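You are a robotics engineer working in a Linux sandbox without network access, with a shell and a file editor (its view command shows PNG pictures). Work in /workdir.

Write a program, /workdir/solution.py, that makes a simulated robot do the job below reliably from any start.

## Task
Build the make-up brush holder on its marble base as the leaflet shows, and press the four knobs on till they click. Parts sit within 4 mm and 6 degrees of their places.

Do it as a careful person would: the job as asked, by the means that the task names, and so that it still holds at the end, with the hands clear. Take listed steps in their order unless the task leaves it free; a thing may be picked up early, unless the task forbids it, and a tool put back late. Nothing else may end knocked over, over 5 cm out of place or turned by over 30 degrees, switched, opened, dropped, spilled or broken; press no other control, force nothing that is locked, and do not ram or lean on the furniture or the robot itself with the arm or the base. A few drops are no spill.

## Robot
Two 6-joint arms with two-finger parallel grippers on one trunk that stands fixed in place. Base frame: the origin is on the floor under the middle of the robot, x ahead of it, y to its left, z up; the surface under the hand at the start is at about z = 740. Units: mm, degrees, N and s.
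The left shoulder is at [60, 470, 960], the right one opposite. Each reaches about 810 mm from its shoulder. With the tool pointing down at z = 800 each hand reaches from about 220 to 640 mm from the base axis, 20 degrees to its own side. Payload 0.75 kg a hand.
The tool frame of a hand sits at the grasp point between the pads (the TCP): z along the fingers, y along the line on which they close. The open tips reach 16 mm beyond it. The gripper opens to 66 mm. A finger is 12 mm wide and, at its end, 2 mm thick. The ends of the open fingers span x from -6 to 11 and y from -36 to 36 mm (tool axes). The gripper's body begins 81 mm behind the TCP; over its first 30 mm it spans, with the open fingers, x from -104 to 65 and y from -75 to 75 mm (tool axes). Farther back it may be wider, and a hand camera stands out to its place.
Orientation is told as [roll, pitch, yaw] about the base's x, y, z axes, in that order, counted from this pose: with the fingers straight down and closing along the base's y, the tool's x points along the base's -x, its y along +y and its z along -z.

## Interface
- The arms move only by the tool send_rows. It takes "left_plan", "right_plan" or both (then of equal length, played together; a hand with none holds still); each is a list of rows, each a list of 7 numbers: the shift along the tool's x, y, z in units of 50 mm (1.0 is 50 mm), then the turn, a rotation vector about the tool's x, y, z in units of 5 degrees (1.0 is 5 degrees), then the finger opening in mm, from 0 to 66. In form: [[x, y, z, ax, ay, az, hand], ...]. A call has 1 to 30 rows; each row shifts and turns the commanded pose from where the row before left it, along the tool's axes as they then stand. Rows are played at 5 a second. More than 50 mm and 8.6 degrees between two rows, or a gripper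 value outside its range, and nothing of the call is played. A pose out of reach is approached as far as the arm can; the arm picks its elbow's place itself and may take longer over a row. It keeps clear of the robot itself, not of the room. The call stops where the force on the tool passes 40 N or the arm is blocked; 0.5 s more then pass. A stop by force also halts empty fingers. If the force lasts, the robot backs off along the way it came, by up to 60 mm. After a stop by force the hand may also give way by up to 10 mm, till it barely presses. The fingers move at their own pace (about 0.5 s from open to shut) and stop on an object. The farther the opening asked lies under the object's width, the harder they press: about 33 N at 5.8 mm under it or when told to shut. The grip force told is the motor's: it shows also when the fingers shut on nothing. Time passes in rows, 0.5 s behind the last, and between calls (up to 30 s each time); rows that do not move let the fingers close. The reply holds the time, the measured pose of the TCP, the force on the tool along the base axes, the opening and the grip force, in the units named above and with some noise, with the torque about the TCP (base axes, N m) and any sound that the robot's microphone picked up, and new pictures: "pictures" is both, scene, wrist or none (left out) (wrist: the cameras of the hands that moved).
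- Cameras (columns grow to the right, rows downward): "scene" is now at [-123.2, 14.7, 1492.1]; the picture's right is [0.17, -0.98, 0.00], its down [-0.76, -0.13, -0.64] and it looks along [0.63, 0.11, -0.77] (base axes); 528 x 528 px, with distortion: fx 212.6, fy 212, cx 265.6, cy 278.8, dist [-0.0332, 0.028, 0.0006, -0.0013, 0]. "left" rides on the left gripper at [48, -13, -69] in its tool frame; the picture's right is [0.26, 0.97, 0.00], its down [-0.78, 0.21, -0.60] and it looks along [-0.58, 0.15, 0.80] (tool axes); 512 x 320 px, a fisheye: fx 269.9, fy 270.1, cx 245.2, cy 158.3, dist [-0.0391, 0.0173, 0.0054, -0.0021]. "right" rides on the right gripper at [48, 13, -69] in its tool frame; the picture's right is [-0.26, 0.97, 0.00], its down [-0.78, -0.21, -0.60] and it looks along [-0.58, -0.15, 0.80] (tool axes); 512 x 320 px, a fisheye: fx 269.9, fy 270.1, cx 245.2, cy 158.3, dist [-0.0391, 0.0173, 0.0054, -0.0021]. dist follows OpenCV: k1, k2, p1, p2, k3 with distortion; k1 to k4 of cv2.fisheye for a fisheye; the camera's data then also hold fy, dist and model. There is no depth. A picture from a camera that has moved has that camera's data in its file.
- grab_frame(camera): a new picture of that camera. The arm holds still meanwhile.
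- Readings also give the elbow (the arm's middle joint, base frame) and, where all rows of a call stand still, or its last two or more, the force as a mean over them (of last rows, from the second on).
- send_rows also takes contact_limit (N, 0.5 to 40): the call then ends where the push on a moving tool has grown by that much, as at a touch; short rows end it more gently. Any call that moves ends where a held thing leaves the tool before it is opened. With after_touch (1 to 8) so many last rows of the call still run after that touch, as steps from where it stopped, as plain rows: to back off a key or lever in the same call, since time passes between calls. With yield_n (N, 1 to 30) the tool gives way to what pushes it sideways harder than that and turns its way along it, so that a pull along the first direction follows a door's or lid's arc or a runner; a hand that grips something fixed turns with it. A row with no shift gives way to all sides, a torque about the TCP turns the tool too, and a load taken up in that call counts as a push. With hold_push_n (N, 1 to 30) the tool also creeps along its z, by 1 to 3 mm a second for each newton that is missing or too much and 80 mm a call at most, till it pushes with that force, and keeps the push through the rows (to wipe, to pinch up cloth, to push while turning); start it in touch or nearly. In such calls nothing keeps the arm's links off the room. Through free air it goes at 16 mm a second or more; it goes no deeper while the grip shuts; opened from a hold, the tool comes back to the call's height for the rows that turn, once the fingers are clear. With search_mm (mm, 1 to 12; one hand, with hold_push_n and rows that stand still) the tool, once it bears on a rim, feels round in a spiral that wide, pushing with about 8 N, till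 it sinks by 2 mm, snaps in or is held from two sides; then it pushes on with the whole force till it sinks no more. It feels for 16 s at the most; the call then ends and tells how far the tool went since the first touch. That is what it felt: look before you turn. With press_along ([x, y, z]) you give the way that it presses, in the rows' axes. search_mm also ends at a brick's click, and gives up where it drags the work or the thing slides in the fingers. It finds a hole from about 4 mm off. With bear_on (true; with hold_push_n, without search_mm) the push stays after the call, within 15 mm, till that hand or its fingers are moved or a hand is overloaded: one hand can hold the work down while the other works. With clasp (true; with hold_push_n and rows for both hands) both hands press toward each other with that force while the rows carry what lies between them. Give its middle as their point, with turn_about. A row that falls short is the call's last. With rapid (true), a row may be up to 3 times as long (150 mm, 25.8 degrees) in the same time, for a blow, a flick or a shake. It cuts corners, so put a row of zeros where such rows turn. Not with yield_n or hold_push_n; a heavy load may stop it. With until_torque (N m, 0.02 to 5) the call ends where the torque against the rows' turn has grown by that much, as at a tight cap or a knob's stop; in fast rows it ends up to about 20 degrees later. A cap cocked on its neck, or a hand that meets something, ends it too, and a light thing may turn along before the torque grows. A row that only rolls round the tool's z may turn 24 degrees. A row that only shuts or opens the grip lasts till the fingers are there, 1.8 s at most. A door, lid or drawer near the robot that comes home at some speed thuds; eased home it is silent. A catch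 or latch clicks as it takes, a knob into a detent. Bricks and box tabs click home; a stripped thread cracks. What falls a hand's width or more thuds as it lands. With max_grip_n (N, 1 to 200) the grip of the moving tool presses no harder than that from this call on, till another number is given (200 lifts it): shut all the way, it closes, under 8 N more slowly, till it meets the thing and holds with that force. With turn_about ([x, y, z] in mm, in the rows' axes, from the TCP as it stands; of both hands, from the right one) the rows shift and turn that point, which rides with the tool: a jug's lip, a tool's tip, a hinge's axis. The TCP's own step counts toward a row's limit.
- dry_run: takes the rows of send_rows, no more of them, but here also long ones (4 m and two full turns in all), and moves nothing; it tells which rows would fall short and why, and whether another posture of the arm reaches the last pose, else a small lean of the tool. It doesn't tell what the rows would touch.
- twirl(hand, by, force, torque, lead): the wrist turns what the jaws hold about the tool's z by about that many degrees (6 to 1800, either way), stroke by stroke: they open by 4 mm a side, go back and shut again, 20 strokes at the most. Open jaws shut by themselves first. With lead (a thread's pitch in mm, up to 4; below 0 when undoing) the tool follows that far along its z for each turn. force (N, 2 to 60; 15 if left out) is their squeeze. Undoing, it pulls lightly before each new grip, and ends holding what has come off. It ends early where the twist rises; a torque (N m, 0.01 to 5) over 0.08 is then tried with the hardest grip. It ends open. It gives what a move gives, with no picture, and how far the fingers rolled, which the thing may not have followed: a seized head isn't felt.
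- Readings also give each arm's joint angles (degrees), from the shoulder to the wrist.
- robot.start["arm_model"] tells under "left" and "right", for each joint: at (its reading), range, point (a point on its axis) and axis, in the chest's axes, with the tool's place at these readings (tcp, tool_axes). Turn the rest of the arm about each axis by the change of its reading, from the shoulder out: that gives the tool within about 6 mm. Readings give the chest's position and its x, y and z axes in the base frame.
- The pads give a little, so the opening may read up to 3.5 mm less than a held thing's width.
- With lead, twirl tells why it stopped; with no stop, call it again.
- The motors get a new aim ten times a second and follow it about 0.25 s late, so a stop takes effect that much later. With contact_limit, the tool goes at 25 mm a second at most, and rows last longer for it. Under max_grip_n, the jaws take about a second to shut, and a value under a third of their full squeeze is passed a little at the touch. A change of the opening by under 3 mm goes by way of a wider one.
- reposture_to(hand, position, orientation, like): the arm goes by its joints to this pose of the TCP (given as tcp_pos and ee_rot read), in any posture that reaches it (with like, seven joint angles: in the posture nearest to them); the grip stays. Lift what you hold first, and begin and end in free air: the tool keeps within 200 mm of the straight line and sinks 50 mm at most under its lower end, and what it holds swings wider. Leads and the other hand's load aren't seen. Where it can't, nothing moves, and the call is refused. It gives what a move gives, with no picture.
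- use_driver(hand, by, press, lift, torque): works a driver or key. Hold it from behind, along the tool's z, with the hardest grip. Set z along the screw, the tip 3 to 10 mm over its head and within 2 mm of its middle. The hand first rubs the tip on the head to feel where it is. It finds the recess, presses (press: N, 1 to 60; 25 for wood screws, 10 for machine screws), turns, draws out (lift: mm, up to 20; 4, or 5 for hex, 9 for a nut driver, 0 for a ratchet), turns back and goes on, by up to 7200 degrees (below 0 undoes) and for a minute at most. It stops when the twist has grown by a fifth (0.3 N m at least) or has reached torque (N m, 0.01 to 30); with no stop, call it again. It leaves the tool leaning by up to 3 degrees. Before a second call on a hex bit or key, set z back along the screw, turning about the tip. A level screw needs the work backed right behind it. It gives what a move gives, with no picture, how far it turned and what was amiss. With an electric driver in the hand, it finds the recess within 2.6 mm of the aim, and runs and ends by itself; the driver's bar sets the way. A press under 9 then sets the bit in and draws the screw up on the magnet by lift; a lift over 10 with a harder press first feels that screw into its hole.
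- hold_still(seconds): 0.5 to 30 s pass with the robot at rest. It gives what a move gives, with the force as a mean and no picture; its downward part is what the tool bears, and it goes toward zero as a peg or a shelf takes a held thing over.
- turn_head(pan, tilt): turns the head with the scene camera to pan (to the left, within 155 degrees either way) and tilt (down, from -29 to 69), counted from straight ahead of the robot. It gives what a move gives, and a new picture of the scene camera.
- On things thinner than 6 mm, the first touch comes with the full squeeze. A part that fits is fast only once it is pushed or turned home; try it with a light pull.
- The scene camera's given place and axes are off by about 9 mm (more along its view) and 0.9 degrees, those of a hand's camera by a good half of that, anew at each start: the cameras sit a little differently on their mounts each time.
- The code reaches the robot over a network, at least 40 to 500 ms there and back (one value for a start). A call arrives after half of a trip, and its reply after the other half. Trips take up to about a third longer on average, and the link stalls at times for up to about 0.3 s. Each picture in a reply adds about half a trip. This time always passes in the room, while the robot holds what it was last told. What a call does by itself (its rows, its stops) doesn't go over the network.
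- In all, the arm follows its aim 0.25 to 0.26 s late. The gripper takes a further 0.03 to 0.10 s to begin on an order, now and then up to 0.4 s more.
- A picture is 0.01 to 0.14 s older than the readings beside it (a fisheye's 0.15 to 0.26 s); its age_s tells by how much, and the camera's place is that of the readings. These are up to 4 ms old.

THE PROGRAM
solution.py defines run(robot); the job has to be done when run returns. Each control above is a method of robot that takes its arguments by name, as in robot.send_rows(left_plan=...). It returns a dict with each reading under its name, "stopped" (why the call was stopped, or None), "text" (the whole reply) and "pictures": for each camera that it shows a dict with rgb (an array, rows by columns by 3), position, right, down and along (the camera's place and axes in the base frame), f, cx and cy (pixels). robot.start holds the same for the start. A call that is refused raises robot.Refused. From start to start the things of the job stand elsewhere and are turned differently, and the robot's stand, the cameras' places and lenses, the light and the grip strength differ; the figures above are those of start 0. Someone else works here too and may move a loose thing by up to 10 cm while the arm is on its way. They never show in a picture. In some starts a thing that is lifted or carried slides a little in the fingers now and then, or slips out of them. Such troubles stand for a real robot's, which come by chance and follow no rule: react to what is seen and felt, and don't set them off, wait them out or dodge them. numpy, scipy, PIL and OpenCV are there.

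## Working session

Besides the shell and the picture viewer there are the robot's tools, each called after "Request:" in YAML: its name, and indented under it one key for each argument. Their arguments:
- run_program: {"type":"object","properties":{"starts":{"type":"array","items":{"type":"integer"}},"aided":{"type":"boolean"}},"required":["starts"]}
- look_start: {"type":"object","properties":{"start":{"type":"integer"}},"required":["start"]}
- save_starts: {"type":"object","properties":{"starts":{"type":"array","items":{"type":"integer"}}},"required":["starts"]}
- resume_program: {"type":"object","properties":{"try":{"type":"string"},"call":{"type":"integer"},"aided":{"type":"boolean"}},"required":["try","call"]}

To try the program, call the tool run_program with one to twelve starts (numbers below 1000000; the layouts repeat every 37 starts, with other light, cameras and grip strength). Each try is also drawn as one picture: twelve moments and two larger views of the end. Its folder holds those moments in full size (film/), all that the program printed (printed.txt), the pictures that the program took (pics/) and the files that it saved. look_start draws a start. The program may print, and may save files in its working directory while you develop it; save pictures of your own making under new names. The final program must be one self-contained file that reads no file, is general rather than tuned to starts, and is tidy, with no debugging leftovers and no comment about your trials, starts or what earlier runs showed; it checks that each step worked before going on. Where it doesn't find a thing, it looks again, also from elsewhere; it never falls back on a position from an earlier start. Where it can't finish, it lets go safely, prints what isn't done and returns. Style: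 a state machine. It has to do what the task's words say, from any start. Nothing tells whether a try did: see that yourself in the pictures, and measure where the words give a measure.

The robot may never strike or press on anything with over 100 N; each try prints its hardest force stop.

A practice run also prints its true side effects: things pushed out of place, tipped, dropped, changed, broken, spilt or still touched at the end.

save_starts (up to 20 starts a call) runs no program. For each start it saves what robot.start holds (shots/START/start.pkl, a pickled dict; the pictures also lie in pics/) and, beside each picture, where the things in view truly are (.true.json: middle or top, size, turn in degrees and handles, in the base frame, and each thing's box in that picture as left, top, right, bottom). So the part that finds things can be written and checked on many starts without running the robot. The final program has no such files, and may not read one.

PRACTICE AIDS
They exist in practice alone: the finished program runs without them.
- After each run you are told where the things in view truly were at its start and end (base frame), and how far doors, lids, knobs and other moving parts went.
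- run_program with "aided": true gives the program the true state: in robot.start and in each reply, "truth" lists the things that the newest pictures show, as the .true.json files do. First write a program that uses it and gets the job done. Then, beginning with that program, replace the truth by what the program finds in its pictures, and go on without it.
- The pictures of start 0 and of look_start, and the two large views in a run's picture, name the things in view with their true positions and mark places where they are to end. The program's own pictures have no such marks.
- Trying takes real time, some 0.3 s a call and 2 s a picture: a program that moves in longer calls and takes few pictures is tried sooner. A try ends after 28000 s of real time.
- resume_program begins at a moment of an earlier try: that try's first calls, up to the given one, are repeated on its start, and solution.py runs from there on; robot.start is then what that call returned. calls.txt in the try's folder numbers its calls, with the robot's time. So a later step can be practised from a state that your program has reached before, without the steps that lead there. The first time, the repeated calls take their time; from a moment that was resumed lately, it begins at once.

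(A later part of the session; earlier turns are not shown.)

```bash
cd /workdir; ls; ls runs tmp dev src; wc -l src/*.py tmp/dbg.py tmp/e4.py; cat src/a_geom.py src/b_shapes.py
```

```text
dev
pics
runs
shots
solution.py
src
start0
tmp
dev:
build.py
core.py
ef.py
fing.py
kin.py
lib0.py
lib1.py
mont.py
plot.py
tw.py
v0.py
view.py

runs:
002_start1
003_start0
004_start4
005_start4
006_start19
006_start4
006_start8
007_start4
008_start4
009_start4
010_start19
011_start19

src:
a_geom.py
b_shapes.py
c_filter.py
d_hand.py
e_plan.py

tmp:
a.png
b.png
basefits.pkl
c.png
cal.pkl
dbg.py
e1.py
e2.py
e3.py
e4.py
fing.pkl
t1.py
t10.py
t2.py
t3.py
t4.py
t5.py
t6.py
t7.py
t8.py
t9.py
  139 src/a_geom.py
  215 src/b_shapes.py
  340 src/c_filter.py
  169 src/d_hand.py
  132 src/e_plan.py
   47 tmp/dbg.py
   95 tmp/e4.py
 1137 total
"""Builds the make-up brush holder: dividers, posts, panes, frame and knobs on the marble base."""
import cv2
import numpy as np
from scipy.spatial.transform import Rotation

# ---------------------------------------------------------------- geometry

TABLE_Z = 740.0
DOWN = np.diag([-1.0, 1.0, -1.0])
UP = np.array([0.0, 0.0, 1.0])
RAD = np.pi / 180


def turn(vec):
    """Rotation matrix of a rotation vector in degrees."""
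    return cv2.Rodrigues(np.asarray(vec, float) * RAD)[0]


def turn_of(R):
    """Rotation vector, in degrees, of a rotation matrix."""
    return Rotation.from_matrix(R).as_rotvec(degrees=True)


def frame(pos=(0, 0, 0), R=None, yaw=0.0):
    T = np.eye(4)
    T[:3, :3] = turn([0, 0, yaw]) if R is None else R
    T[:3, 3] = pos
    return T


def inverse(T):
    return frame(-T[:3, :3].T @ T[:3, 3], T[:3, :3].T)


def apply(T, points):
    return np.asarray(points, float) @ T[:3, :3].T + T[:3, 3]


def twist(v):
    return frame(v[:3], turn(v[3:6]))


def twist_of(T):
    return np.r_[T[:3, 3], turn_of(T[:3, :3])]


def shifted(T, d):
    return frame(T[:3, 3] + d, T[:3, :3])


def gap(A, B):
    """Shift and turn, along the world's axes, that take pose A to pose B."""
    return np.r_[B[:3, 3] - A[:3, 3], turn_of(B[:3, :3] @ A[:3, :3].T)]


def nudged(T, v):
    return frame(T[:3, 3] + v[:3], turn(v[3:6]) @ T[:3, :3])


def adjoint(T):
    """Maps a small twist in the frame T (mm, degrees) to the outer frame."""
    R, A = T[:3, :3], np.zeros((6, 6))
    A[:3, :3] = A[3:, 3:] = R
    A[:3, 3:] = np.cross(T[:3, 3], R.T).T * RAD
    return A


def norm(v):
    return float(np.linalg.norm(v))


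def unit(v):
    v = np.asarray(v, float)
    return v / (np.linalg.norm(v, axis=-1, keepdims=True) + 1e-12)


def wrap(angle, period=360.0):
    return (angle + period / 2) % period - period / 2


def yaw_of(T):
    return np.degrees(np.arctan2(T[1, 0] - T[0, 1], T[0, 0] + T[1, 1]))


def lean_of(T):
    return np.degrees(np.arccos(np.clip(T[2, 2], -1, 1)))


def bearing(v):
    return np.degrees(np.arctan2(v[1], v[0]))


def hand_axes(heading, tilt=0.0):
    """Tool pointing down, its camera looking along heading, the fingers tilted that way."""
    return turn([0, 0, heading]) @ turn([0, -tilt, 0]) @ DOWN


def read_pose(reply, side):
    R = Rotation.from_euler("xyz", reply[side + "_ee_rot"], degrees=True).as_matrix()
    return frame(reply[side + "_tcp_pos"], R @ DOWN)


def camera_pose(pic):
    u, _, v = np.linalg.svd(np.c_[pic["right"], pic["down"], pic["along"]])
    return frame(pic["position"], u @ v)


def project(pic, P):
    """Pixels of points given in the camera's frame."""
    k = pic["dist"]
    if pic["model"] == "fisheye":
        r = np.hypot(P[..., 0], P[..., 1]) + 1e-9
        t = np.minimum(np.arctan2(r, P[..., 2]), 1.6)
        s = t * t
        d = t * (1 + s * (k[0] + s * (k[1] + s * (k[2] + s * k[3])))) / r
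        x, y = d * P[..., 0], d * P[..., 1]
    else:
        z = np.maximum(P[..., 2], 1e-3)
        a, b = P[..., 0] / z, P[..., 1] / z
        s = np.minimum(a * a + b * b, 4.0)
        d = 1 + s * (k[0] + s * (k[1] + s * k[4]))
        x = a * d + 2 * k[2] * a * b + k[3] * (s + 2 * a * a)
        y = b * d + 2 * k[3] * a * b + k[2] * (s + 2 * b * b)
    return np.stack([pic["f"] * x + pic["cx"], pic["fy"] * y + pic["cy"]], -1)


def rays(pic, uv):
    """Unit rays, in the camera's frame, through pixels."""
    K = np.array([[pic["f"], 0, pic["cx"]], [0, pic["fy"], pic["cy"]], [0, 0, 1.0]])
    uv = np.asarray(uv, float).reshape(-1, 1, 2)
    undo = cv2.fisheye.undistortPoints if pic["model"] == "fisheye" else cv2.undistortPoints
    xy = undo(uv, K, np.asarray(pic["dist"], float)).reshape(-1, 2)
    return unit(np.c_[xy, np.ones(len(xy))])


def sample(image, uv, nearest=False, border=0):
    uv = uv.astype(np.float32)
    mode = cv2.INTER_NEAREST if nearest else cv2.INTER_LINEAR
    return cv2.remap(image, uv[..., 0], uv[..., 1], mode, borderValue=border)


# ---------------------------------------------------------------- shapes of the parts

# How the logarithm of (red, green, blue) changes on stepping off a material.
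OFF_GOLD = (0.0, -0.7, 0.7)
OFF_PINK = (-0.5, 1.0, -0.5)
OFF_TEAL = (0.8, -0.8, 0.0)
OFF_WHITE = (0.3, -0.25, -0.35)
OFF_GREY = (0.9, 0.0, -0.9)
OFF_BLACK = (0.6, 0.3, 0.0)
DARKER = (-0.33, -0.33, -0.33)
ANY = (0.0, 0.0, 0.0)

BASE_HALF, BASE_HEIGHT = 60.0, 17.0
PITCH, SOCKET_HALF, SOCKET_DEPTH = 44.0, 8.2, 12.0
GROOVE_HALF, GROOVE_WIDTH, GROOVE_DEPTH = 38.9, 3.8, 8.0
POST_HALF, POST_BODY, POST_HEIGHT, PIN_RADIUS = 7.85, 95.0, 112.0, 2.9
PLATE_HALF = 1.5
PANE_SIZE, DIVIDER_SIZE = (79.0, 83.0), (77.0, 80.0)
FRAME_HALF, FRAME_INNER, FRAME_HEIGHT, HOLE_RADIUS = 54.0, 37.0, 6.0, 3.4
KNOB_RADIUS, KNOB_HEIGHT = 8.8, 17.7


class Shape:
    """Edge points of a part, with the boxes that hide what lies behind it."""

    def __init__(self, colour):
        self.colour = colour
        self.rows = np.zeros((0, 20))  # point, tangent, two face normals, two contrasts, share, step
        self.boxes = []
        self.profile = None

    def edge(self, a, b, n1, n2, crease=ANY, rim=None, step=3.0, margin=1.0, worth=None):
        """A straight edge between two faces; crease is the contrast from the first to the second."""
        a, b = np.array(a, float), np.array(b, float)
        length = norm(b - a)
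        count = max(1, int((length - 2 * margin) / step) + 1)
        along = np.linspace(margin, length - margin, count) if count > 1 else np.array([length / 2])
        worth = min(count, 1 + length / 30) if worth is None else worth
        rest = np.r_[unit(b - a), n1, n2, self.colour if rim is None else rim, crease, worth / count, step]
        points = a + np.outer(along, unit(b - a))
        self.rows = np.r_[self.rows, np.c_[points, np.tile(rest, (count, 1))]]

    def loop(self, corners, z, facing=1, trim=1.0, **options):
        """The edges round a level face; corners run anticlockwise round the solid."""
        for a, b in zip(corners, np.roll(corners, -1, 0)):
            out = unit([b[1] - a[1], a[0] - b[0], 0])
            self.edge((*a, z), (*b, z), (0, 0, facing), out, margin=trim, **options)

    def ring(self, centre, radius, z, facing=1, hole=False, count=12, **options):
        angles = np.arange(count) * 2 * np.pi / count * (-1 if hole else 1)
        corners = np.c_[np.cos(angles), np.sin(angles)] * radius / np.cos(np.pi / count) + centre
        self.loop(corners, z, facing, worth=3 / count, step=9.0, trim=0.0, **options)

    def box(self, low, high):
        self.boxes.append((low, high))

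    def cloud(self):
        """A few points that span the part."""
        return self.rows[::1 + len(self.rows) // 90, :3]

    def seen_from(self, eye):
        """Rows of point, tangent, outward direction, contrast, share, step and a mark for rims."""
        r = self.rows
        view = eye - r[:, :3]
        first, second = (view * r[:, 6:9]).sum(1) > 0, (view * r[:, 9:12]).sum(1) > 0
        rim = (first ^ second)[:, None]
        out = np.where(rim, r[:, 6:9] + r[:, 9:12], r[:, 9:12] - r[:, 6:9])
        rows = np.c_[r[:, :6], out, np.where(rim, r[:, 12:15], r[:, 15:18]), r[:, 18:20], rim][first | second]
        return rows if self.profile is None else np.r_[rows, self.round_rim(eye)]

    def round_rim(self, eye):
        """The outline of the turned portion, whose profile holds radius, height and slope."""
        radius, z, slope = self.profile.T
        out_r, out_z = np.cos(slope * RAD), np.sin(slope * RAD)
        c = (out_r * radius + out_z * (z - eye[2])) / (out_r * norm(eye[:2]) + 1e-9)
        keep = np.tile(abs(c) < 1, 2)
        swing = np.arccos(np.clip(c, -1, 1))
        phi = np.arctan2(eye[1], eye[0]) + np.r_[swing, -swing]
        radial = np.c_[np.cos(phi), np.sin(phi)]
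        points = np.c_[radial * np.tile(radius, 2)[:, None], np.tile(z, 2)]
        normal = np.c_[radial * np.tile(out_r, 2)[:, None], np.tile(out_z, 2)]
        rest = np.tile(np.r_[self.colour, 0.3, 1.5, 1.0], (len(phi), 1))
        return np.c_[points, unit(np.cross(normal, eye - points)), normal, rest][keep]


def rectangle(half_x, half_y, centre=(0, 0)):
    return np.array([(-half_x, -half_y), (half_x, -half_y), (half_x, half_y), (-half_x, half_y)]) + centre


CORNERS = rectangle(PITCH, PITCH)


def base_shape():
    """Origin in the middle of the top face."""
    s = Shape(OFF_GREY)
    s.loop(rectangle(BASE_HALF, BASE_HALF), 0, trim=6.0, step=4.0, crease=DARKER)
    for corner in CORNERS:
        s.loop(rectangle(SOCKET_HALF, SOCKET_HALF, corner)[::-1], 0, crease=DARKER, rim=DARKER, step=2.5)
    w, n = GROOVE_WIDTH / 2, GROOVE_HALF
    arm = np.array([(w, -w, 0), (n, -w, 0), (n, w, 0)])
    cross = np.concatenate([arm @ turn([0, 0, 90 * k]).T for k in range(4)])[::-1, :2]
    s.loop(cross, 0, crease=DARKER, rim=DARKER, trim=1.5)
    s.box((-BASE_HALF + 1, -BASE_HALF + 1, -BASE_HEIGHT), (BASE_HALF - 1, BASE_HALF - 1, 0))
    return s


def plate_shape(size, colour, slot=None):
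    """Origin in the middle of the lower edge, x along it; slot gives the heights of the cut."""
    s = Shape(colour)
    w, h, t = size[0] / 2, size[1], PLATE_HALF
    spans = [(-w, w)] if slot is None else [(-w, -4.0), (4.0, w)]
    for y in (-1, 1):
        for x in (-1, 1):
            s.edge((x * w, y * t, 0), (x * w, y * t, h), (0, y, 0), (x, 0, 0), margin=2.5)
            if slot:
                s.edge((x * 1.9, y * t, slot[0]), (x * 1.9, y * t, slot[1]), (0, y, 0), (-x, 0, 0), margin=5.0)
        for a, b in spans:
            s.edge((a, y * t, h), (b, y * t, h), (0, y, 0), (0, 0, 1), margin=2.5)
            s.edge((a, y * t, 0), (b, y * t, 0), (0, y, 0), (0, 0, -1), margin=2.5)
    for x in (-1, 1):
        s.edge((x * w, -t, h), (x * w, t, h), (x, 0, 0), (0, 0, 1), worth=0.5)
    if slot is None:
        s.box((-w, -t, 0), (w, t, h))
    else:
        s.box((-w, -t, 0), (-1.9, t, h))
        s.box((1.9, -t, 0), (w, t, h))
        s.box((-3, -t, slot[1] % h), (3, t, slot[0] or h))
    return s


def post_shape():
    """Origin in the middle of the foot."""
    s = Shape(OFF_GOLD)
    a, g, top = POST_HALF, 2.0, POST_BODY
    for k in range(4):
        R = turn([0, 0, 90 * k])
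        x, y = R[:, 0], R[:, 1]
        s.edge(a * (x + y), a * (x + y) + top * UP, x, y, margin=3.0)
        for side in (-1, 1):
            lip = a * x + side * g * y
            s.edge(lip, lip + top * UP, x, -side * y, crease=DARKER, rim=DARKER, margin=4.0, step=4.0, worth=2)
            for z, facing in ((0, -UP), (top, UP)):
                s.edge(lip + z * UP, a * (x + side * y) + z * UP, x, facing, step=1.5, margin=1.4, worth=0.7)
    s.profile = np.array([(PIN_RADIUS, top + z, 0) for z in (2, 4, 6, 8, 10, 12)])
    s.ring((0, 0), 1.6, POST_HEIGHT - 0.3, count=6)
    s.box((-a, -a, 0), (a, a, top))
    s.box((-2, -2, top), (2, 2, POST_HEIGHT))
    return s


def frame_shape():
    """Origin in the middle of the underside."""
    s = Shape(OFF_GOLD)
    a, b, h = FRAME_HALF, FRAME_INNER, FRAME_HEIGHT
    for z, facing in ((h, 1), (0, -1)):
        s.loop(rectangle(a, a), z, facing, trim=6.0, step=4.0)
        s.loop(rectangle(b, b)[::-1], z, facing, trim=4.0, step=4.0)
    for corner in CORNERS:
        s.ring(corner, HOLE_RADIUS, h, hole=True, crease=DARKER, rim=DARKER)
    for low, high in (((-a, -a), (a, -b)), ((-a, b), (a, a)), ((-a, -b), (-b, b)), ((b, -b), (a, b))):
        s.box((*low, 0), (*high, h))
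    return s


def knob_shape():
    """Origin in the middle of the foot: a cylinder with a half ball on it."""
    s = Shape(OFF_WHITE)
    r, neck = KNOB_RADIUS, KNOB_HEIGHT - KNOB_RADIUS
    dome = [(r * np.cos(a * RAD), neck + r * np.sin(a * RAD), a) for a in range(3, 90, 6)]
    s.profile = np.array([(r, z, 0) for z in np.linspace(1.5, neck - 1, 4)] + dome)
    for angle in range(0, 360, 20):
        out, along = turn([0, 0, angle])[:, :2].T
        s.edge(r * out - along, r * out + along, out, -UP, worth=0.3)
    s.box((-6, -6, 0), (6, 6, 15))
    return s


def board_shape(half_x, half_y):
    """The felt on a board; origin in its middle."""
    s = Shape(OFF_GREY)
    s.loop(rectangle(half_x, half_y), 0, trim=6.0, step=6.0, crease=OFF_GREY)
    return s


# One finger: x and z as in the tool's frame, y outward from its tip's inner face.
FINGER_EDGES = (((6.4, 0, 16), (-0.86, 0, 16), (0, -0.5, 1)),
                ((-1.7, 0.25, 13.6), (-23.25, 6.25, -45), (-1, -1, 0.3)),
                ((9.3, 3.1, 14), (17.7, 21.4, -28.2), (1, 1, 0.5)))
FINGER_HULLS = ([(7, 0, 16), (-1, 0, 16), (9, 2.2, 16), (-1, 2.2, 16), (19, 5, -38), (20, 25, -38),
                 (-20, 5, -38), (-20, 25, -38)],
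                [(x, y, z) for y in (5, 29) for x, z in ((19, -38), (26, -45), (28, -53), (24, -60), (20, -62),
                                                         (-26, -62), (-20, -38))],
                [(x, y, z) for x in (-26, 20) for y in (6, 32) for z in (-60, -85)])
BODY_HULLS = ([(x, y, z) for x in (-22, 22) for y in (-75, 75) for z in (-81, -110)],
              [(x, y, z) for x in (-30, 30) for y in (-32, 32) for z in (-81, -230)],
              [(x, y, z) for x in (-106, -30) for y in (-26, 26) for z in (-81, -140)],
              [(x, y, z) for x in (22, 68) for y in (-28, 28) for z in (-58, -100)])


def finger_hulls(width):
    return [(np.array(h) + (0, width / 2, 0)) * (1, side, 1) for h in FINGER_HULLS for side in (-1, 1)]


def fingers_shape(width):
    s = Shape(OFF_BLACK)
    for side in (-1, 1):
        for a, b, out in FINGER_EDGES:
            a, b = ((np.array(p) + (0, width / 2, 0)) * (1, side, 1) for p in (a, b))
            towards = unit(np.array([48, 0, -69]) - (a + b) / 2)
            across = unit(np.cross(b - a, towards))
            across *= np.sign(across @ (np.array(out) * (1, side, 1)))
            s.edge(a, b, 0.2 * across + towards, 0.2 * across - towards, step=2.0, margin=1.8, worth=norm(b - a) / 7)
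    return s
```

```bash
cd /workdir; cat src/c_filter.py
```

```text
# ---------------------------------------------------------------- what is known of the poses

class Belief:
    """A Kalman filter over the arms' errors and the poses of the cameras and the parts."""

    def __init__(self):
        self.cov = np.zeros((0, 0))
        self.members = []

    def join(self, member, size):
        start = len(self.cov)
        self.cov = np.pad(self.cov, (0, size))
        self.members.append(member)
        return slice(start, start + size)

    def forget(self, slot, sigmas):
        self.cov[slot, :] = self.cov[:, slot] = 0
        self.cov[slot, slot] = np.diag(np.square(np.asarray(sigmas, float)))

    def root(self):
        values, vectors = np.linalg.eigh((self.cov + self.cov.T) / 2)
        keep = values > 1e-9
        return vectors[:, keep] * np.sqrt(values[keep])

    def correct(self, change):
        for member in self.members:
            member.correct(change[member.slot])

    def save(self):
        return [member.local.copy() for member in self.members], self.cov.copy()

    def restore(self, saved):
        for member, local in zip(self.members, saved[0]):
            member.local = local.copy()
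        self.cov = saved[1].copy()


class Body:
    """A frame whose pose in its parent's frame is uncertain."""

    def __init__(self, belief, name, shape=None):
        self.belief, self.name, self.shape = belief, name, shape
        self.slot = belief.join(self, 6)
        self.parent, self.local, self.found = None, np.eye(4), False

    def put(self, parent, local, sigmas):
        self.parent, self.local, self.found = parent, local, True
        self.belief.forget(self.slot, sigmas)

    def loosen(self, sigmas, about=None):
        """Adds doubt along the axes of this frame, or of the world pose given."""
        A = np.eye(6) if about is None else adjoint(inverse(self.pose()) @ about)
        self.belief.cov[self.slot, self.slot] += A @ np.diag(np.square(sigmas)) @ A.T

    def fade(self, keep, sigmas):
        """Lets a small random offset drift on."""
        self.local = twist(keep * twist_of(self.local))
        self.belief.cov[self.slot, :] *= keep
        self.belief.cov[:, self.slot] *= keep
        self.loosen(np.sqrt(1 - keep ** 2) * np.asarray(sigmas))

    def join(self, parent):
        """Goes over to another parent, staying where it is."""
        T, A = self.pose(), np.eye(len(self.belief.cov))
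        A[self.slot] = adjoint(inverse(T)) @ (self.slope() - (0 if parent is None else parent.slope()))
        self.belief.cov = A @ self.belief.cov @ A.T
        self.parent, self.local = parent, T if parent is None else inverse(parent.pose()) @ T

    def correct(self, change):
        self.local = self.local @ twist(change)

    def pose(self):
        return self.local if self.parent is None else self.parent.pose() @ self.local

    def place(self):
        return self.pose()[:3, 3]

    def slope(self):
        """How the pose's twist about the world's origin depends on the filter's state."""
        A = np.zeros((6, len(self.belief.cov))) if self.parent is None else self.parent.slope()
        A[:, self.slot] += adjoint(self.pose())
        return A

    def spread(self, other):
        """Standard deviations of this pose relative to another, in this frame."""
        A = adjoint(inverse(self.pose())) @ (self.slope() - other.slope())
        return np.sqrt(np.maximum(np.diag(A @ self.belief.cov @ A.T), 0))


class Chain:
    """An arm's kinematics; its state holds the joints' offsets and how they give under weight."""

    UPPER, FOREARM, HAND = np.array([59.6, 0.0, 300.0]), 300.0, 199.7
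    LOWEST = np.array([-120, -60, 35, -130, 14, -168])
    HIGHEST = np.array([120, 66, 165, 130, 120, 168])
    ERRORS = [0, 0, 0, 0, 0, 0, 0.02, -0.1, -0.2, -0.2]
    ERROR_SIGMAS = [1.1, 0.9, 0.9, 2.6, 1.8, 2.6, 0.05, 0.12, 0.3, 0.5]

    def __init__(self, belief, shoulder):
        self.belief, self.slot, self.shoulder = belief, belief.join(self, 10), shoulder
        self.local = np.array(self.ERRORS)
        belief.forget(self.slot, self.ERROR_SIGMAS)
        self.q, self.cache = np.zeros(6), (None, None)

    def walk(self, q):
        """The tool's pose, and the joints' points and axes, at angles q."""
        waist = turn([0, 0, q[0]])
        fore = waist @ turn([0, q[1] + q[2], 0])
        rolled = fore @ turn([0, 0, q[3]])
        R = rolled @ turn([0, q[4], 0]) @ turn([0, 0, q[5]])
        elbow = self.shoulder + waist @ turn([0, q[1], 0]) @ self.UPPER
        wrist = elbow + self.FOREARM * fore[:, 2]
        points = np.array([self.shoulder, self.shoulder, elbow, wrist, wrist, wrist])
        axes = np.array([UP, waist[:, 1], waist[:, 1], fore[:, 2], rolled[:, 1], R[:, 2]])
        return frame(wrist + self.HAND * R[:, 2], R), points, axes

    def forward(self, q):
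        return self.walk(q)[0]

    def solve(self, T):
        """The angles that give pose T with the elbow up; a stretched arm if it is too far."""
        x, y, h = T[:3, 3] - self.HAND * T[:3, 2] - self.shoulder
        a, b, r = norm(self.UPPER), self.FOREARM, np.hypot(x, y)
        crook = np.arctan2(self.UPPER[0], self.UPPER[2])
        bend = np.arccos(np.clip((r * r + h * h - a * a - b * b) / (2 * a * b), -1, 1))
        lift = np.arctan2(r, h) - np.arctan2(b * np.sin(bend), a + b * np.cos(bend))
        q = np.degrees([np.arctan2(y, x), lift - crook, bend + crook])
        M = (turn([0, 0, q[0]]) @ turn([0, q[1] + q[2], 0])).T @ T[:3, :3]
        wrist = [np.arctan2(M[1, 2], M[0, 2]), np.arccos(np.clip(M[2, 2], -1, 1)), np.arctan2(M[2, 1], -M[2, 0])]
        return np.r_[q, np.degrees(wrist)]

    def allows(self, q):
        return bool((q > self.LOWEST).all() and (q < self.HIGHEST).all())

    def jacobian(self, q, point):
        _, points, axes = self.walk(q)
        return np.r_[np.cross(axes, point - points).T * RAD, axes.T]

    def loads(self, q):
        """The rough torques of the arm's weight on the four joints that bear it."""
        T, points, axes = self.walk(q)
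        arms = np.array([points[2], points[3], apply(T, (-8, 0, -110))]) - points[1:5, None]
        masses = np.array([(0.55, 0.6, 0.85), (0, 0.6, 0.85), (0, 0, 0.85), (0, 0, 0.85)])
        moment = (arms * masses[..., None]).sum(1)
        return (moment[:, 0] * axes[1:5, 1] - moment[:, 1] * axes[1:5, 0]) * 0.00981

    def error(self, q):
        """True angles less read angles."""
        return self.local[:6] + np.r_[0, self.local[6:] * self.loads(q), 0]

    def correct(self, change):
        self.local = self.local + change

    def pose(self):
        key = self.q.tobytes() + self.local.tobytes()
        if self.cache[0] != key:
            self.cache = key, self.forward(self.q + self.error(self.q))
        return self.cache[1]

    def slope(self):
        J = self.jacobian(self.q + self.error(self.q), np.zeros(3))
        A = np.zeros((6, len(self.belief.cov)))
        A[:, self.slot] = np.c_[J, J[:, 1:5] * self.loads(self.q)]
        return A


def blocked(eye, points, bodies):
    """Tells which points lie behind a part."""
    result = np.zeros(len(points), bool)
    for body in bodies if len(points) else ():
        into = inverse(body.pose())
        origin = apply(into, eye)
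        ray = apply(into, points) - origin + 1e-9
        boxes = np.array(body.shape.boxes, float)
        a, b = (boxes[:, None, 0] + 0.2 - origin) / ray, (boxes[:, None, 1] - 0.2 - origin) / ray
        enter, leave = np.minimum(a, b).max(-1), np.maximum(a, b).min(-1)
        result |= ((enter < leave) & (enter < 1) & (leave > 0)).any(0)
    return result


class View:
    """One picture, and the fit of the parts' edges to it."""

    PIXEL_SIGMA = 0.4

    def __init__(self, pic, camera, bodies, hulls):
        self.pic, self.camera, self.bodies, self.belief = pic, camera, bodies, camera.belief
        self.image = cv2.GaussianBlur(pic["rgb"].astype(np.float32), (0, 0), 0.6)
        self.rng = np.random.default_rng(0)
        self.hidden = np.zeros(self.image.shape[:2], np.uint8)
        for hull in hulls:
            self.cover(hull)
        self.hidden[cv2.blur(pic["rgb"].max(-1), (3, 3)) < 7] = 1
        self.hidden = cv2.dilate(self.hidden, np.ones((7, 7), np.uint8))
        self.support = {}

    def pixels(self, points):
        return project(self.pic, apply(inverse(self.camera.pose()), points))

    def cover(self, hull):
        """Marks the pixels behind a convex piece of a hand."""
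        P = apply(inverse(self.camera.pose()), hull)
        cloud = np.concatenate([(P[:, None] * t + P[None] * (1 - t)).reshape(-1, 3) for t in (0.15, 0.3, 0.5, 1)])
        cloud = cloud[cloud[:, 2] > 0.15 * np.linalg.norm(cloud, axis=1)]
        if len(cloud) > 2:
            flat = cv2.convexHull((cloud[:, :2] / cloud[:, 2:]).astype(np.float32))[:, 0]
            ends = unit(np.c_[flat, np.ones(len(flat))])
            t = np.linspace(0, 1, 6)[None, :, None]
            rim = (ends[:, None] * (1 - t) + np.roll(ends, -1, 0)[:, None] * t).reshape(-1, 3)
            cv2.fillPoly(self.hidden, [np.round(project(self.pic, rim)).astype(np.int32)], 1)

    def edges(self, bodies):
        """The visible edge points of the bodies: pixel, normal, contrast, share, slope and owner."""
        C = self.camera.pose()
        rows = []
        for k, body in enumerate(bodies):
            T = body.pose()
            r = body.shape.seen_from(apply(inverse(T), C[:3, 3]))
            R = T[:3, :3].T
            rows.append(np.c_[apply(T, r[:, :3]), r[:, 3:6] @ R, r[:, 6:9] @ R, r[:, 9:], np.full(len(r), k)])
        r = np.concatenate(rows)
        r = r[unit(r[:, :3] - C[:3, 3]) @ C[:3, 2] > 0.3]
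        uv = self.pixels(r[:, :3])
        inside = ((uv > 3) & (uv < np.array(self.hidden.shape[::-1]) - 4)).all(1)
        r, uv = r[inside], uv[inside]
        keep = (self.hidden[uv[:, 1].astype(int), uv[:, 0].astype(int)] == 0) & ~blocked(C[:3, 3], r[:, :3], self.bodies)
        r, uv = r[keep], uv[keep]
        rate = np.stack([self.pixels(r[:, :3] + 0.05 * e) - uv for e in np.eye(3)], -1) / 0.05
        along = np.einsum("nij,nj->ni", rate, r[:, 3:6])
        normal = unit(np.c_[-along[:, 1], along[:, 0]])
        pull = np.einsum("ni,nij->nj", normal, rate)
        sign = np.where((pull * r[:, 6:9]).sum(1) < 0, -1.0, 1.0)[:, None]
        normal, pull = normal * sign, pull * sign
        spacing = np.linalg.norm(along, axis=1) * r[:, 13]
        share = r[:, 12] * np.clip(spacing / 1.5, 0.1, 1) * self.clearness(uv, normal, spacing, r[:, 14] > 0)
        lever = np.c_[pull, np.cross(r[:, :3], pull) * RAD]
        slope, owner, own = np.zeros((len(r), len(self.belief.cov))), r[:, 15].astype(int), self.camera.slope()
        for k, body in enumerate(bodies):
            slope[owner == k] = lever[owner == k] @ (body.slope() - own)
        keep = share > 0
        return uv[keep], normal[keep], r[keep, 9:12], share[keep], slope[keep], owner[keep]

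    @staticmethod
    def clearness(uv, normal, spacing, rim):
        """Less trust for edge points with a parallel edge right beside them."""
        uv, normal = uv.astype(np.float32), normal.astype(np.float32)
        tangent = np.c_[-normal[:, 1], normal[:, 0]]
        across = abs(normal @ uv.T - (normal * uv).sum(1)[:, None])
        along = abs(tangent @ uv.T - (tangent * uv).sum(1)[:, None])
        near = (across < 2.8) & (along < 0.6 * spacing[None]) & (abs(normal @ normal.T) > 0.9)
        np.fill_diagonal(near, False)
        return np.where(near.any(1), np.where(rim, 0.35, 0.1), 1.0)

    def peaks(self, uv, normal, contrast, reach):
        """Offsets and merits of the strongest steps in colour along each normal."""
        steps = np.arange(-reach - 1.5, reach + 1.51, 0.5)
        line = uv[:, None] + normal[:, None] * steps[None, :, None]
        side = np.c_[-normal[:, 1], normal[:, 0]][:, None]
        profile = sum(sample(self.image, line + side * k) for k in (-1.5, 0, 1.5)) / 3
        change = profile[:, 3:] - profile[:, :-3]
        change = (change[:, 1:] + change[:, :-1]) / 2
        size = np.linalg.norm(change, axis=-1)
        relative = change / (profile[:, 2:-2] + 18)
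        plain = np.sqrt(np.square(relative).mean(-1))
        fitting = (relative * contrast[:, None]).sum(-1)
        strength = np.where(fitting > -0.25 * plain, 0.7 * plain + np.maximum(fitting, 0), 0.25 * plain)
        strength[sample(self.hidden, line[:, 2:-2], True, 1) > 0] = 0
        a, b, c = size[:, :-2], size[:, 1:-1], size[:, 2:]
        merit = np.square(strength[:, 1:-1])
        merit = merit / (merit + 0.09 ** 2) * ((b >= a) & (b > c))
        offset = steps[3:-3] + 0.25 * (a - c) / np.minimum(a - 2 * b + c, -1e-6)
        best = np.argsort(-merit, axis=1)[:, :int(3 + reach / 3)]
        return np.take_along_axis(offset, best, 1), np.take_along_axis(merit, best, 1)

    def settle(self, z, B, base, share, offset, merit, widths):
        """Lets the edges slide into the nearest peaks; gives state, information and matches."""
        for width in widths:
            miss = offset - (B @ z - base)[:, None]
            near = merit * np.exp(-0.5 * np.square(miss / width))
            total = near.sum(1)
            weight = share * total / (total + 0.25) / max(self.PIXEL_SIGMA, 0.6 * width) ** 2
            pull = (near * miss).sum(1) / (total + 1e-9)
            information = np.eye(len(z)) + B.T @ (B * weight[:, None])
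            z = z + np.linalg.solve(information, B.T @ (weight * pull) - z)
        return z, information, near.max(1)

    def search(self, B, share, offset, merit, reach):
        """The state, among many drawn from the prior, whose edges best meet the peaks."""
        scale = np.sqrt(np.square(B).sum(1).mean())
        widths = [w for w in (4.0, 2.6, 1.7, 1.1) if w < 0.5 * scale] + [0.9, 0.9]
        grid = np.arange(-reach, reach + 0.1, 0.5)
        table = (merit[..., None] * np.exp(-0.5 * np.square((offset[..., None] - grid) / widths[0]))).max(1)
        table = ((table - table.mean(1, keepdims=True)) * share[:, None]).astype(np.float32)
        table[:, [0, -1]] = 0
        draws = self.rng.normal(0, 1.3, (int(np.clip(400 * scale, 300, 5000)), B.shape[1]))
        draws[:, 8:] *= 0.4
        draws[0] = 0
        cells = np.clip(((draws @ B.T).astype(np.float32) + reach) * 2 + 0.5, 0, len(grid) - 1).astype(np.int32)
        scores = table[np.arange(len(B)), cells].sum(1) - 0.05 * np.square(draws[:, :8]).sum(1)
        results = []
        for k in [0, *np.argsort(-scores)[:int(np.clip(4 * scale, 6, 24))]]:
            z, _, match = self.settle(draws[k], B, 0.0, share, offset, merit, np.repeat(widths, 2))
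            results.append((share @ match - 0.12 * z @ z, z))
        return max(results, key=lambda result: result[0])[1]

    def fit(self, bodies, need=0.4, least=3.0):
        """Updates the belief from the bodies' edges; False, and no change, if they are not there."""
        saved, root = self.belief.save(), self.belief.root()
        uv, normal, contrast, share, slope, owner = self.edges(bodies)
        self.support.update({body: (0.0, share[owner == k].sum()) for k, body in enumerate(bodies)})
        if share.sum() < least:
            return False
        B = slope @ root
        reach = int(np.clip(3.5 * np.sqrt(np.square(B).sum(1)).max(), 4, 45))
        _, values, modes = np.linalg.svd(B, full_matrices=False)
        modes = modes[:max(1, int((values > 0.05 * np.sqrt(len(B))).sum()))].T
        few = slice(None, None, 1 + len(B) // 700)
        found = self.peaks(uv[few], normal[few], contrast[few], reach)
        z = modes @ self.search((B @ modes)[few], share[few] * few.step, *found, reach)
        self.belief.correct(root @ z)
        for widths in ((1.6, 1.6, 1.2, 1.0), (1.0, 0.8, 0.7, 0.7, 0.7)):
            uv, normal, contrast, share, slope, owner = self.edges(bodies)
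            if share.sum() < least:
                self.belief.restore(saved)
                return False
            B = slope @ root
            new, information, match = self.settle(z, B, B @ z, share, *self.peaks(uv, normal, contrast, 4), widths)
            self.belief.correct(root @ (new - z))
            z = new
        for k, body in enumerate(bodies):
            mine = share[owner == k]
            self.support[body] = mine @ match[owner == k] / (mine.sum() + 1e-9), mine.sum()
        self.surprise = norm(z)
        if share @ match < need * share.sum() or self.surprise > 7.5:
            self.belief.restore(saved)
            return False
        self.belief.cov = root @ np.linalg.solve(information, root.T)
        return True
```

```bash
cd /workdir; cat src/d_hand.py src/e_plan.py
```

```text
# ---------------------------------------------------------------- the arms

class Trouble(Exception):
    """A step did not work."""


def between(A, B, step, angle):
    """Evenly spaced poses from A (left out) to B."""
    v = gap(A, B)
    count = int(max(1, np.ceil(norm(v[:3]) / step), np.ceil(norm(v[3:]) / angle)))
    return [nudged(A, v * k / count) for k in range(1, count + 1)]


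class Hand:
    """One arm: its estimated true pose, and moves that allow for its sag and friction."""

    MOUNTS = {"left": frame([48, -13, -69], turn([-31.14, -23.97, 72.46])),
              "right": frame([48, 13, -69], turn([-25.67, -33.36, 100.8]))}
    MOUNT_SIGMAS = [2.7, 2.7, 7.0, 0.3, 0.35, 0.3]
    PLAY = [0.45, 0.45, 0.5, 0.12, 0.12, 0.08]
    STIFFNESS = np.array([50, 265, 227, 10, 37, 10]) * RAD

    def __init__(self, rig, side):
        self.rig, self.side = rig, side
        shoulder = np.array(rig.robot.start["chest position"]) + (60, 470 if side == "left" else -470, 0)
        self.chain = Chain(rig.belief, shoulder)
        self.tool, self.camera = Body(rig.belief, "tool"), Body(rig.belief, "camera")
        self.tool.put(self.chain, np.eye(4), self.PLAY)
        self.camera.put(self.tool, self.MOUNTS[side], self.MOUNT_SIGMAS)
        self.reading = self.aim = read_pose(rig.robot.start, side)
        self.opening, self.load, self.fell_short = 66.0, None, False
        self.read(rig.robot.start)

    def read(self, reply):
        reading = read_pose(reply, self.side)
        moved = gap(self.reading, reading)
        self.tool.fade(np.exp(-norm(moved[:3]) / 150 - norm(moved[3:]) / 30 - 0.002), self.PLAY)
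        self.reading, self.chain.q = reading, self.chain.solve(reading)
        self.width, self.force = reply[self.side + "_width"], np.array(reply[self.side + "_ft_force"])

    def pose(self):
        return self.tool.pose()

    def angles(self, T):
        """What the joints read when the tool truly stands at T."""
        q = self.chain.solve(T @ inverse(self.tool.local))
        return q - self.chain.error(q)

    def aim_for(self, q, step, push):
        """The command that brings the joints, by the given step, to q and pushes there with a force."""
        loads = self.chain.loads(q)
        sag = np.array([0, 0.15 * loads[0], 0.1 * loads[1], 0, 0, 0])
        friction = np.array([0.08, 0.11 * abs(loads[0]), 0.45, 0.12, 0.15, 0.18])
        torque = push @ self.chain.jacobian(q, self.chain.forward(q)[:3, 3])[:3] / RAD / 1000
        strain = torque / self.STIFFNESS
        return self.chain.forward(q - sag + np.tanh((step + strain) / 0.08) * friction + strain)

    def rows_to(self, aim):
        rows = []
        for T in between(self.aim, aim, 45.0, 8.0):
            v = gap(self.aim, T).reshape(2, 3) @ self.aim[:3, :3]
            rows.append([*(v[0] / 50).tolist(), *(v[1] / 5).tolist(), float(self.opening)])
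            self.aim = T
        return rows

    def send(self, rows, **options):
        for first in range(0, len(rows), 30):
            plan = {self.side + "_plan": rows[first:first + 30]}
            reply = self.rig.call("send_rows", pictures="none", **plan, **options)
            if reply["stopped"]:
                self.aim = self.reading
                raise Trouble(f"the {self.side} arm was stopped: {reply['stopped']}")
            self.fell_short |= "out of reach" in reply["text"]

    def rows_for(self, angles, push):
        rows, last = [], self.chain.q
        for q, force in zip(angles, np.broadcast_to(push, (len(angles), 3))):
            rows += self.rows_to(self.aim_for(q, q - last, force))
            last = q
        return rows

    def can_play(self, angles):
        """Asks the robot whether the way is clear of its own body."""
        aim = self.aim
        rows = self.rows_for(angles[::-1][::1 + len(angles) // 14][::-1], np.zeros(3))
        self.aim = aim
        return "every row is in reach" in self.rig.robot.dry_run(**{self.side + "_plan": rows[:30]})["text"]

    def play(self, angles, push=(0, 0, 0), free=True):
        """Takes the joints through the given readings, one a row; in free air it learns from the miss."""
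        self.fell_short = False
        self.send(self.rows_for(angles, push))
        miss = self.chain.q - angles[-1]
        if self.fell_short:
            self.aim = self.aim_for(self.chain.q, np.zeros(6), np.zeros(3))
        elif free:
            gain = np.clip(abs(miss).max() / 1.5, 0.35, 0.9)
            self.aim = self.chain.forward(self.chain.solve(self.aim) + gain * miss)

    def glide(self, *poses, step=15.0, **options):
        """Moves in straight lines through true poses."""
        path = [self.pose()]
        for T in poses:
            path += between(path[-1], T, step, step / 3)
        self.play([self.angles(T) for T in path[1:]], **options)

    def settle(self, goal, tip=(0, 0, 0), slack=(0.7, 1.5), tries=6):
        """Corrects until a point of the tool is at its place, sideways and in height."""
        for _ in range(tries):
            miss = apply(goal, tip) - apply(self.pose(), tip)
            if norm(miss[:2]) < slack[0] and abs(miss[2]) < slack[1] and norm(gap(self.pose(), goal)[3:]) < 0.7:
                return
            self.glide(goal)

    def grip(self, opening, rows=2):
        self.opening = opening
        self.send([[0.0] * 6 + [float(opening)]] * rows)

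    def jump(self, T):
        """Goes to a pose in free air by the robot's own planner, which also fixes the command."""
        angles = Rotation.from_matrix(T[:3, :3] @ DOWN).as_euler("xyz", degrees=True)
        self.rig.call("reposture_to", hand=self.side, position=T[:3, 3].tolist(), orientation=angles.tolist())
        self.aim = T


class Rig:
    """The robot with its cameras, and the things that it knows of."""

    def __init__(self, robot):
        self.robot, self.belief, self.things, self.heard = robot, Belief(), [], ""
        self.left, self.right = self.hands = Hand(self, "left"), Hand(self, "right")

    def call(self, name, **arguments):
        reply = getattr(self.robot, name)(**arguments)
        for hand in self.hands:
            hand.read(reply)
        return reply

    def other(self, hand):
        return self.right if hand is self.left else self.left

    def add(self, name, shape):
        self.things.append(Body(self.belief, name, shape))
        return self.things[-1]

    def obstacles(self, *but):
        return [thing for thing in self.things if thing.found and thing not in but]

    def hulls(self, viewer=None, fingers=True):
        hulls = []
        for hand in self.hands:
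            own = hand is viewer
            pieces = list(BODY_HULLS[:3] if own else BODY_HULLS)
            pieces += finger_hulls(hand.width) if fingers or not own else []
            hulls += [apply(hand.pose(), piece) for piece in pieces]
        return hulls

    def look(self, hand):
        """A picture from the hand's camera, taken at rest."""
        plan = {hand.side + "_plan": [[0.0] * 6 + [float(hand.opening)]]}
        pic = self.call("send_rows", pictures="wrist", **plan)["pictures"][hand.side]
        return View(pic, hand.camera, self.obstacles(), self.hulls(hand))

    def calibrate(self, hand, pic):
        """Finds how the camera sits on its mount from the outline of the open fingers."""
        hand.tool.shape = fingers_shape(hand.width)
        return View(pic, hand.camera, [], self.hulls(hand, fingers=False)).fit([hand.tool], need=0.6)


# ---------------------------------------------------------------- finding room for the arms

def cloud_of(hulls, spacing):
    """Points spread over the edges and diagonals of convex pieces."""
    points = [np.linspace(a, b, int(norm(b - a) / spacing) + 2)
              for hull in map(np.array, hulls) for k, a in enumerate(hull) for b in hull[:k]]
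    points = np.concatenate(points)
    return points[np.unique(np.round(points / (0.7 * spacing)), axis=0, return_index=True)[1]]


def corners_of(low, high):
    return np.array([(x, y, z) for x in (low[0], high[0]) for y in (low[1], high[1]) for z in (low[2], high[2])])


BODY_CLOUD = cloud_of(BODY_HULLS, 22.0)
FINGER_CLOUD = np.r_[cloud_of(FINGER_HULLS[:1], 7.0), cloud_of(FINGER_HULLS[1:], 16.0)]


def hand_cloud(width):
    finger = FINGER_CLOUD + (0, width / 2, 0)
    return np.r_[finger, finger * (1, -1, 1), BODY_CLOUD]


def clearance(points, things, enough=40.0):
    """The least distance from the points to the things."""
    least, low, high = enough, points.min(0) - enough, points.max(0) + enough
    for thing in things:
        T, boxes = thing.pose(), np.array(thing.shape.boxes, float)
        span = apply(T, corners_of(boxes[:, 0].min(0), boxes[:, 1].max(0)))
        near = points[((points > span.min(0) - least) & (points < span.max(0) + least)).all(1)]
        if len(near):
            P = apply(inverse(T), near)
            outside = np.maximum(boxes[:, None, 0] - P, P - boxes[:, None, 1])
            depth = np.minimum(outside.max(-1), 0)
            least = min(least, (np.linalg.norm(np.maximum(outside, 0), axis=-1) + depth).min())
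    return least


def arm_spheres(hand, T):
    """Centres and radii of balls that hold the forearm and the hand."""
    _, joints, _ = hand.chain.walk(hand.chain.solve(T))
    on_hand = np.array([(0, 0, -160, 42), (0, 0, -110, 45), (0, -50, -95, 36), (0, 50, -95, 36), (-72, 0, -108, 48),
                        (45, 0, -78, 38), (0, -30, -50, 38), (0, 30, -50, 38), (0, -22, -5, 26), (0, 22, -5, 26)])
    forearm = np.c_[np.linspace(joints[2], joints[3], 7), np.full(7, 50.0)]
    return np.r_[forearm, np.c_[apply(T, on_hand[:, :3]), on_hand[:, 3]]]


def arm_gap(first, second):
    apart = np.linalg.norm(first[:, None, :3] - second[None, :, :3], axis=-1)
    return (apart - first[:, None, 3] - second[None, :, 3]).min()


def ease(hand, T):
    """How many degrees the arm has to spare at this pose; below 0 it is out of reach."""
    q = hand.angles(T)
    return min((q - hand.chain.LOWEST).min(), (hand.chain.HIGHEST - q).min())


def room(hand, T, width, things, load=None):
    """The clearance that the hand, and its load, have at this pose."""
    points = hand_cloud(width)
    if load is not None:
        points = np.r_[points, apply(load.local, load.shape.cloud())]
    points = apply(T, points)
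    return min(clearance(points, things), points[:, 2].min() - TABLE_Z + 4)


def travel(hand, goal):
    """Takes the hand through free air to a true pose, over or round what is in the way."""
    rig, chain = hand.rig, hand.chain
    other, things = rig.other(hand), rig.obstacles(hand.load)
    spheres = arm_spheres(other, other.pose())
    start, end = chain.q, hand.angles(goal)
    distance = gap(hand.pose(), goal)
    count = int(max(2, norm(distance[:3]) / 22, abs(end - start).max() / 6))

    def margin(q):
        T = chain.forward(q + chain.error(q))
        return min(room(hand, T, hand.width, things, hand.load), arm_gap(arm_spheres(hand, T), spheres))

    ends = margin(start), margin(end)
    for rise, pull in ((0, 0), (40, 0), (40, 50), (90, 0), (90, 50), (90, 110), (150, 60), (150, 130), (220, 160)):
        steps = count + int(norm([rise, pull]) / 14)
        path = []
        for t in np.linspace(0, 1, steps + 1)[1:]:
            T = chain.forward(start + (3 - 2 * t) * t * t * (end - start))
            inward = unit((chain.shoulder - T[:3, 3]) * (1, 1, 0))
            q = chain.solve(shifted(T, min(1, 4 * t, 4 - 4 * t) * (rise * UP + pull * inward)))
            wanted = min(22.0, ends[0] - 1 + 60 * t, ends[1] - 1 + 60 * (1 - t))
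            if q[2] < min(chain.LOWEST[2], start[2], end[2]) - 1 or q[4] < 8 or margin(q) < wanted:
                break
            path.append(q)
        if len(path) == steps and hand.can_play(path):
            hand.play(path)
            return
    raise Trouble(f"no free way for the {hand.side} arm")


def sight_pose(hand, target, heading, tilt, distance, off_axis=42.0):
    """The tool's pose from which its camera sees the target between the open fingers."""
    R, eye = hand_axes(heading, tilt), hand.camera.local[:3, 3]
    line = unit(np.array([-np.sin(off_axis * RAD), -eye[1] / 110, np.cos(off_axis * RAD)]))
    return frame(target - R @ (eye + distance * line), R)


def find_lookout(hand, points, distance, pitch, avoid=(), merit=None):
    """A pose from which the hand's camera sees the points well, clear of the other arm's poses."""
    rig, target = hand.rig, np.mean(points, 0)
    other, things = rig.other(hand), rig.obstacles(hand.load)
    taken = [arm_spheres(other, T) for T in (other.pose(), *avoid)]
    outward, options = bearing(target - hand.chain.shoulder), []
    for swing in range(-105, 106, 15):
        for steeper in (-10, 0, 10, 20):
            for farther in (0, 30, 70, 120, 200):
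                view = 90 - pitch - steeper
                off_axis = min(42.0, view + 5)
                T = sight_pose(hand, target, outward + swing, view - off_axis, distance + farther, off_axis)
                eye = (T @ hand.camera.local)[:3, 3]
                score = -abs(steeper) / 20 - farther / 50 - abs(swing) / 200 + (merit(eye) if merit else 0)
                options.append((score, T, eye))
    best = -np.inf, None
    for score, T, eye in sorted(options, key=lambda option: -option[0]):
        if score > best[0] and ease(hand, T) > 3:
            score -= 4 * blocked(eye, points, things).mean()
            if score > best[0] and min(arm_gap(arm_spheres(hand, T), spheres) for spheres in taken) > 25:
                if room(hand, T, hand.width, things, hand.load) > 25:
                    best = score, T
    if best[1] is None:
        raise Trouble(f"no place from which the {hand.side} hand can look")
    return best[1]
```

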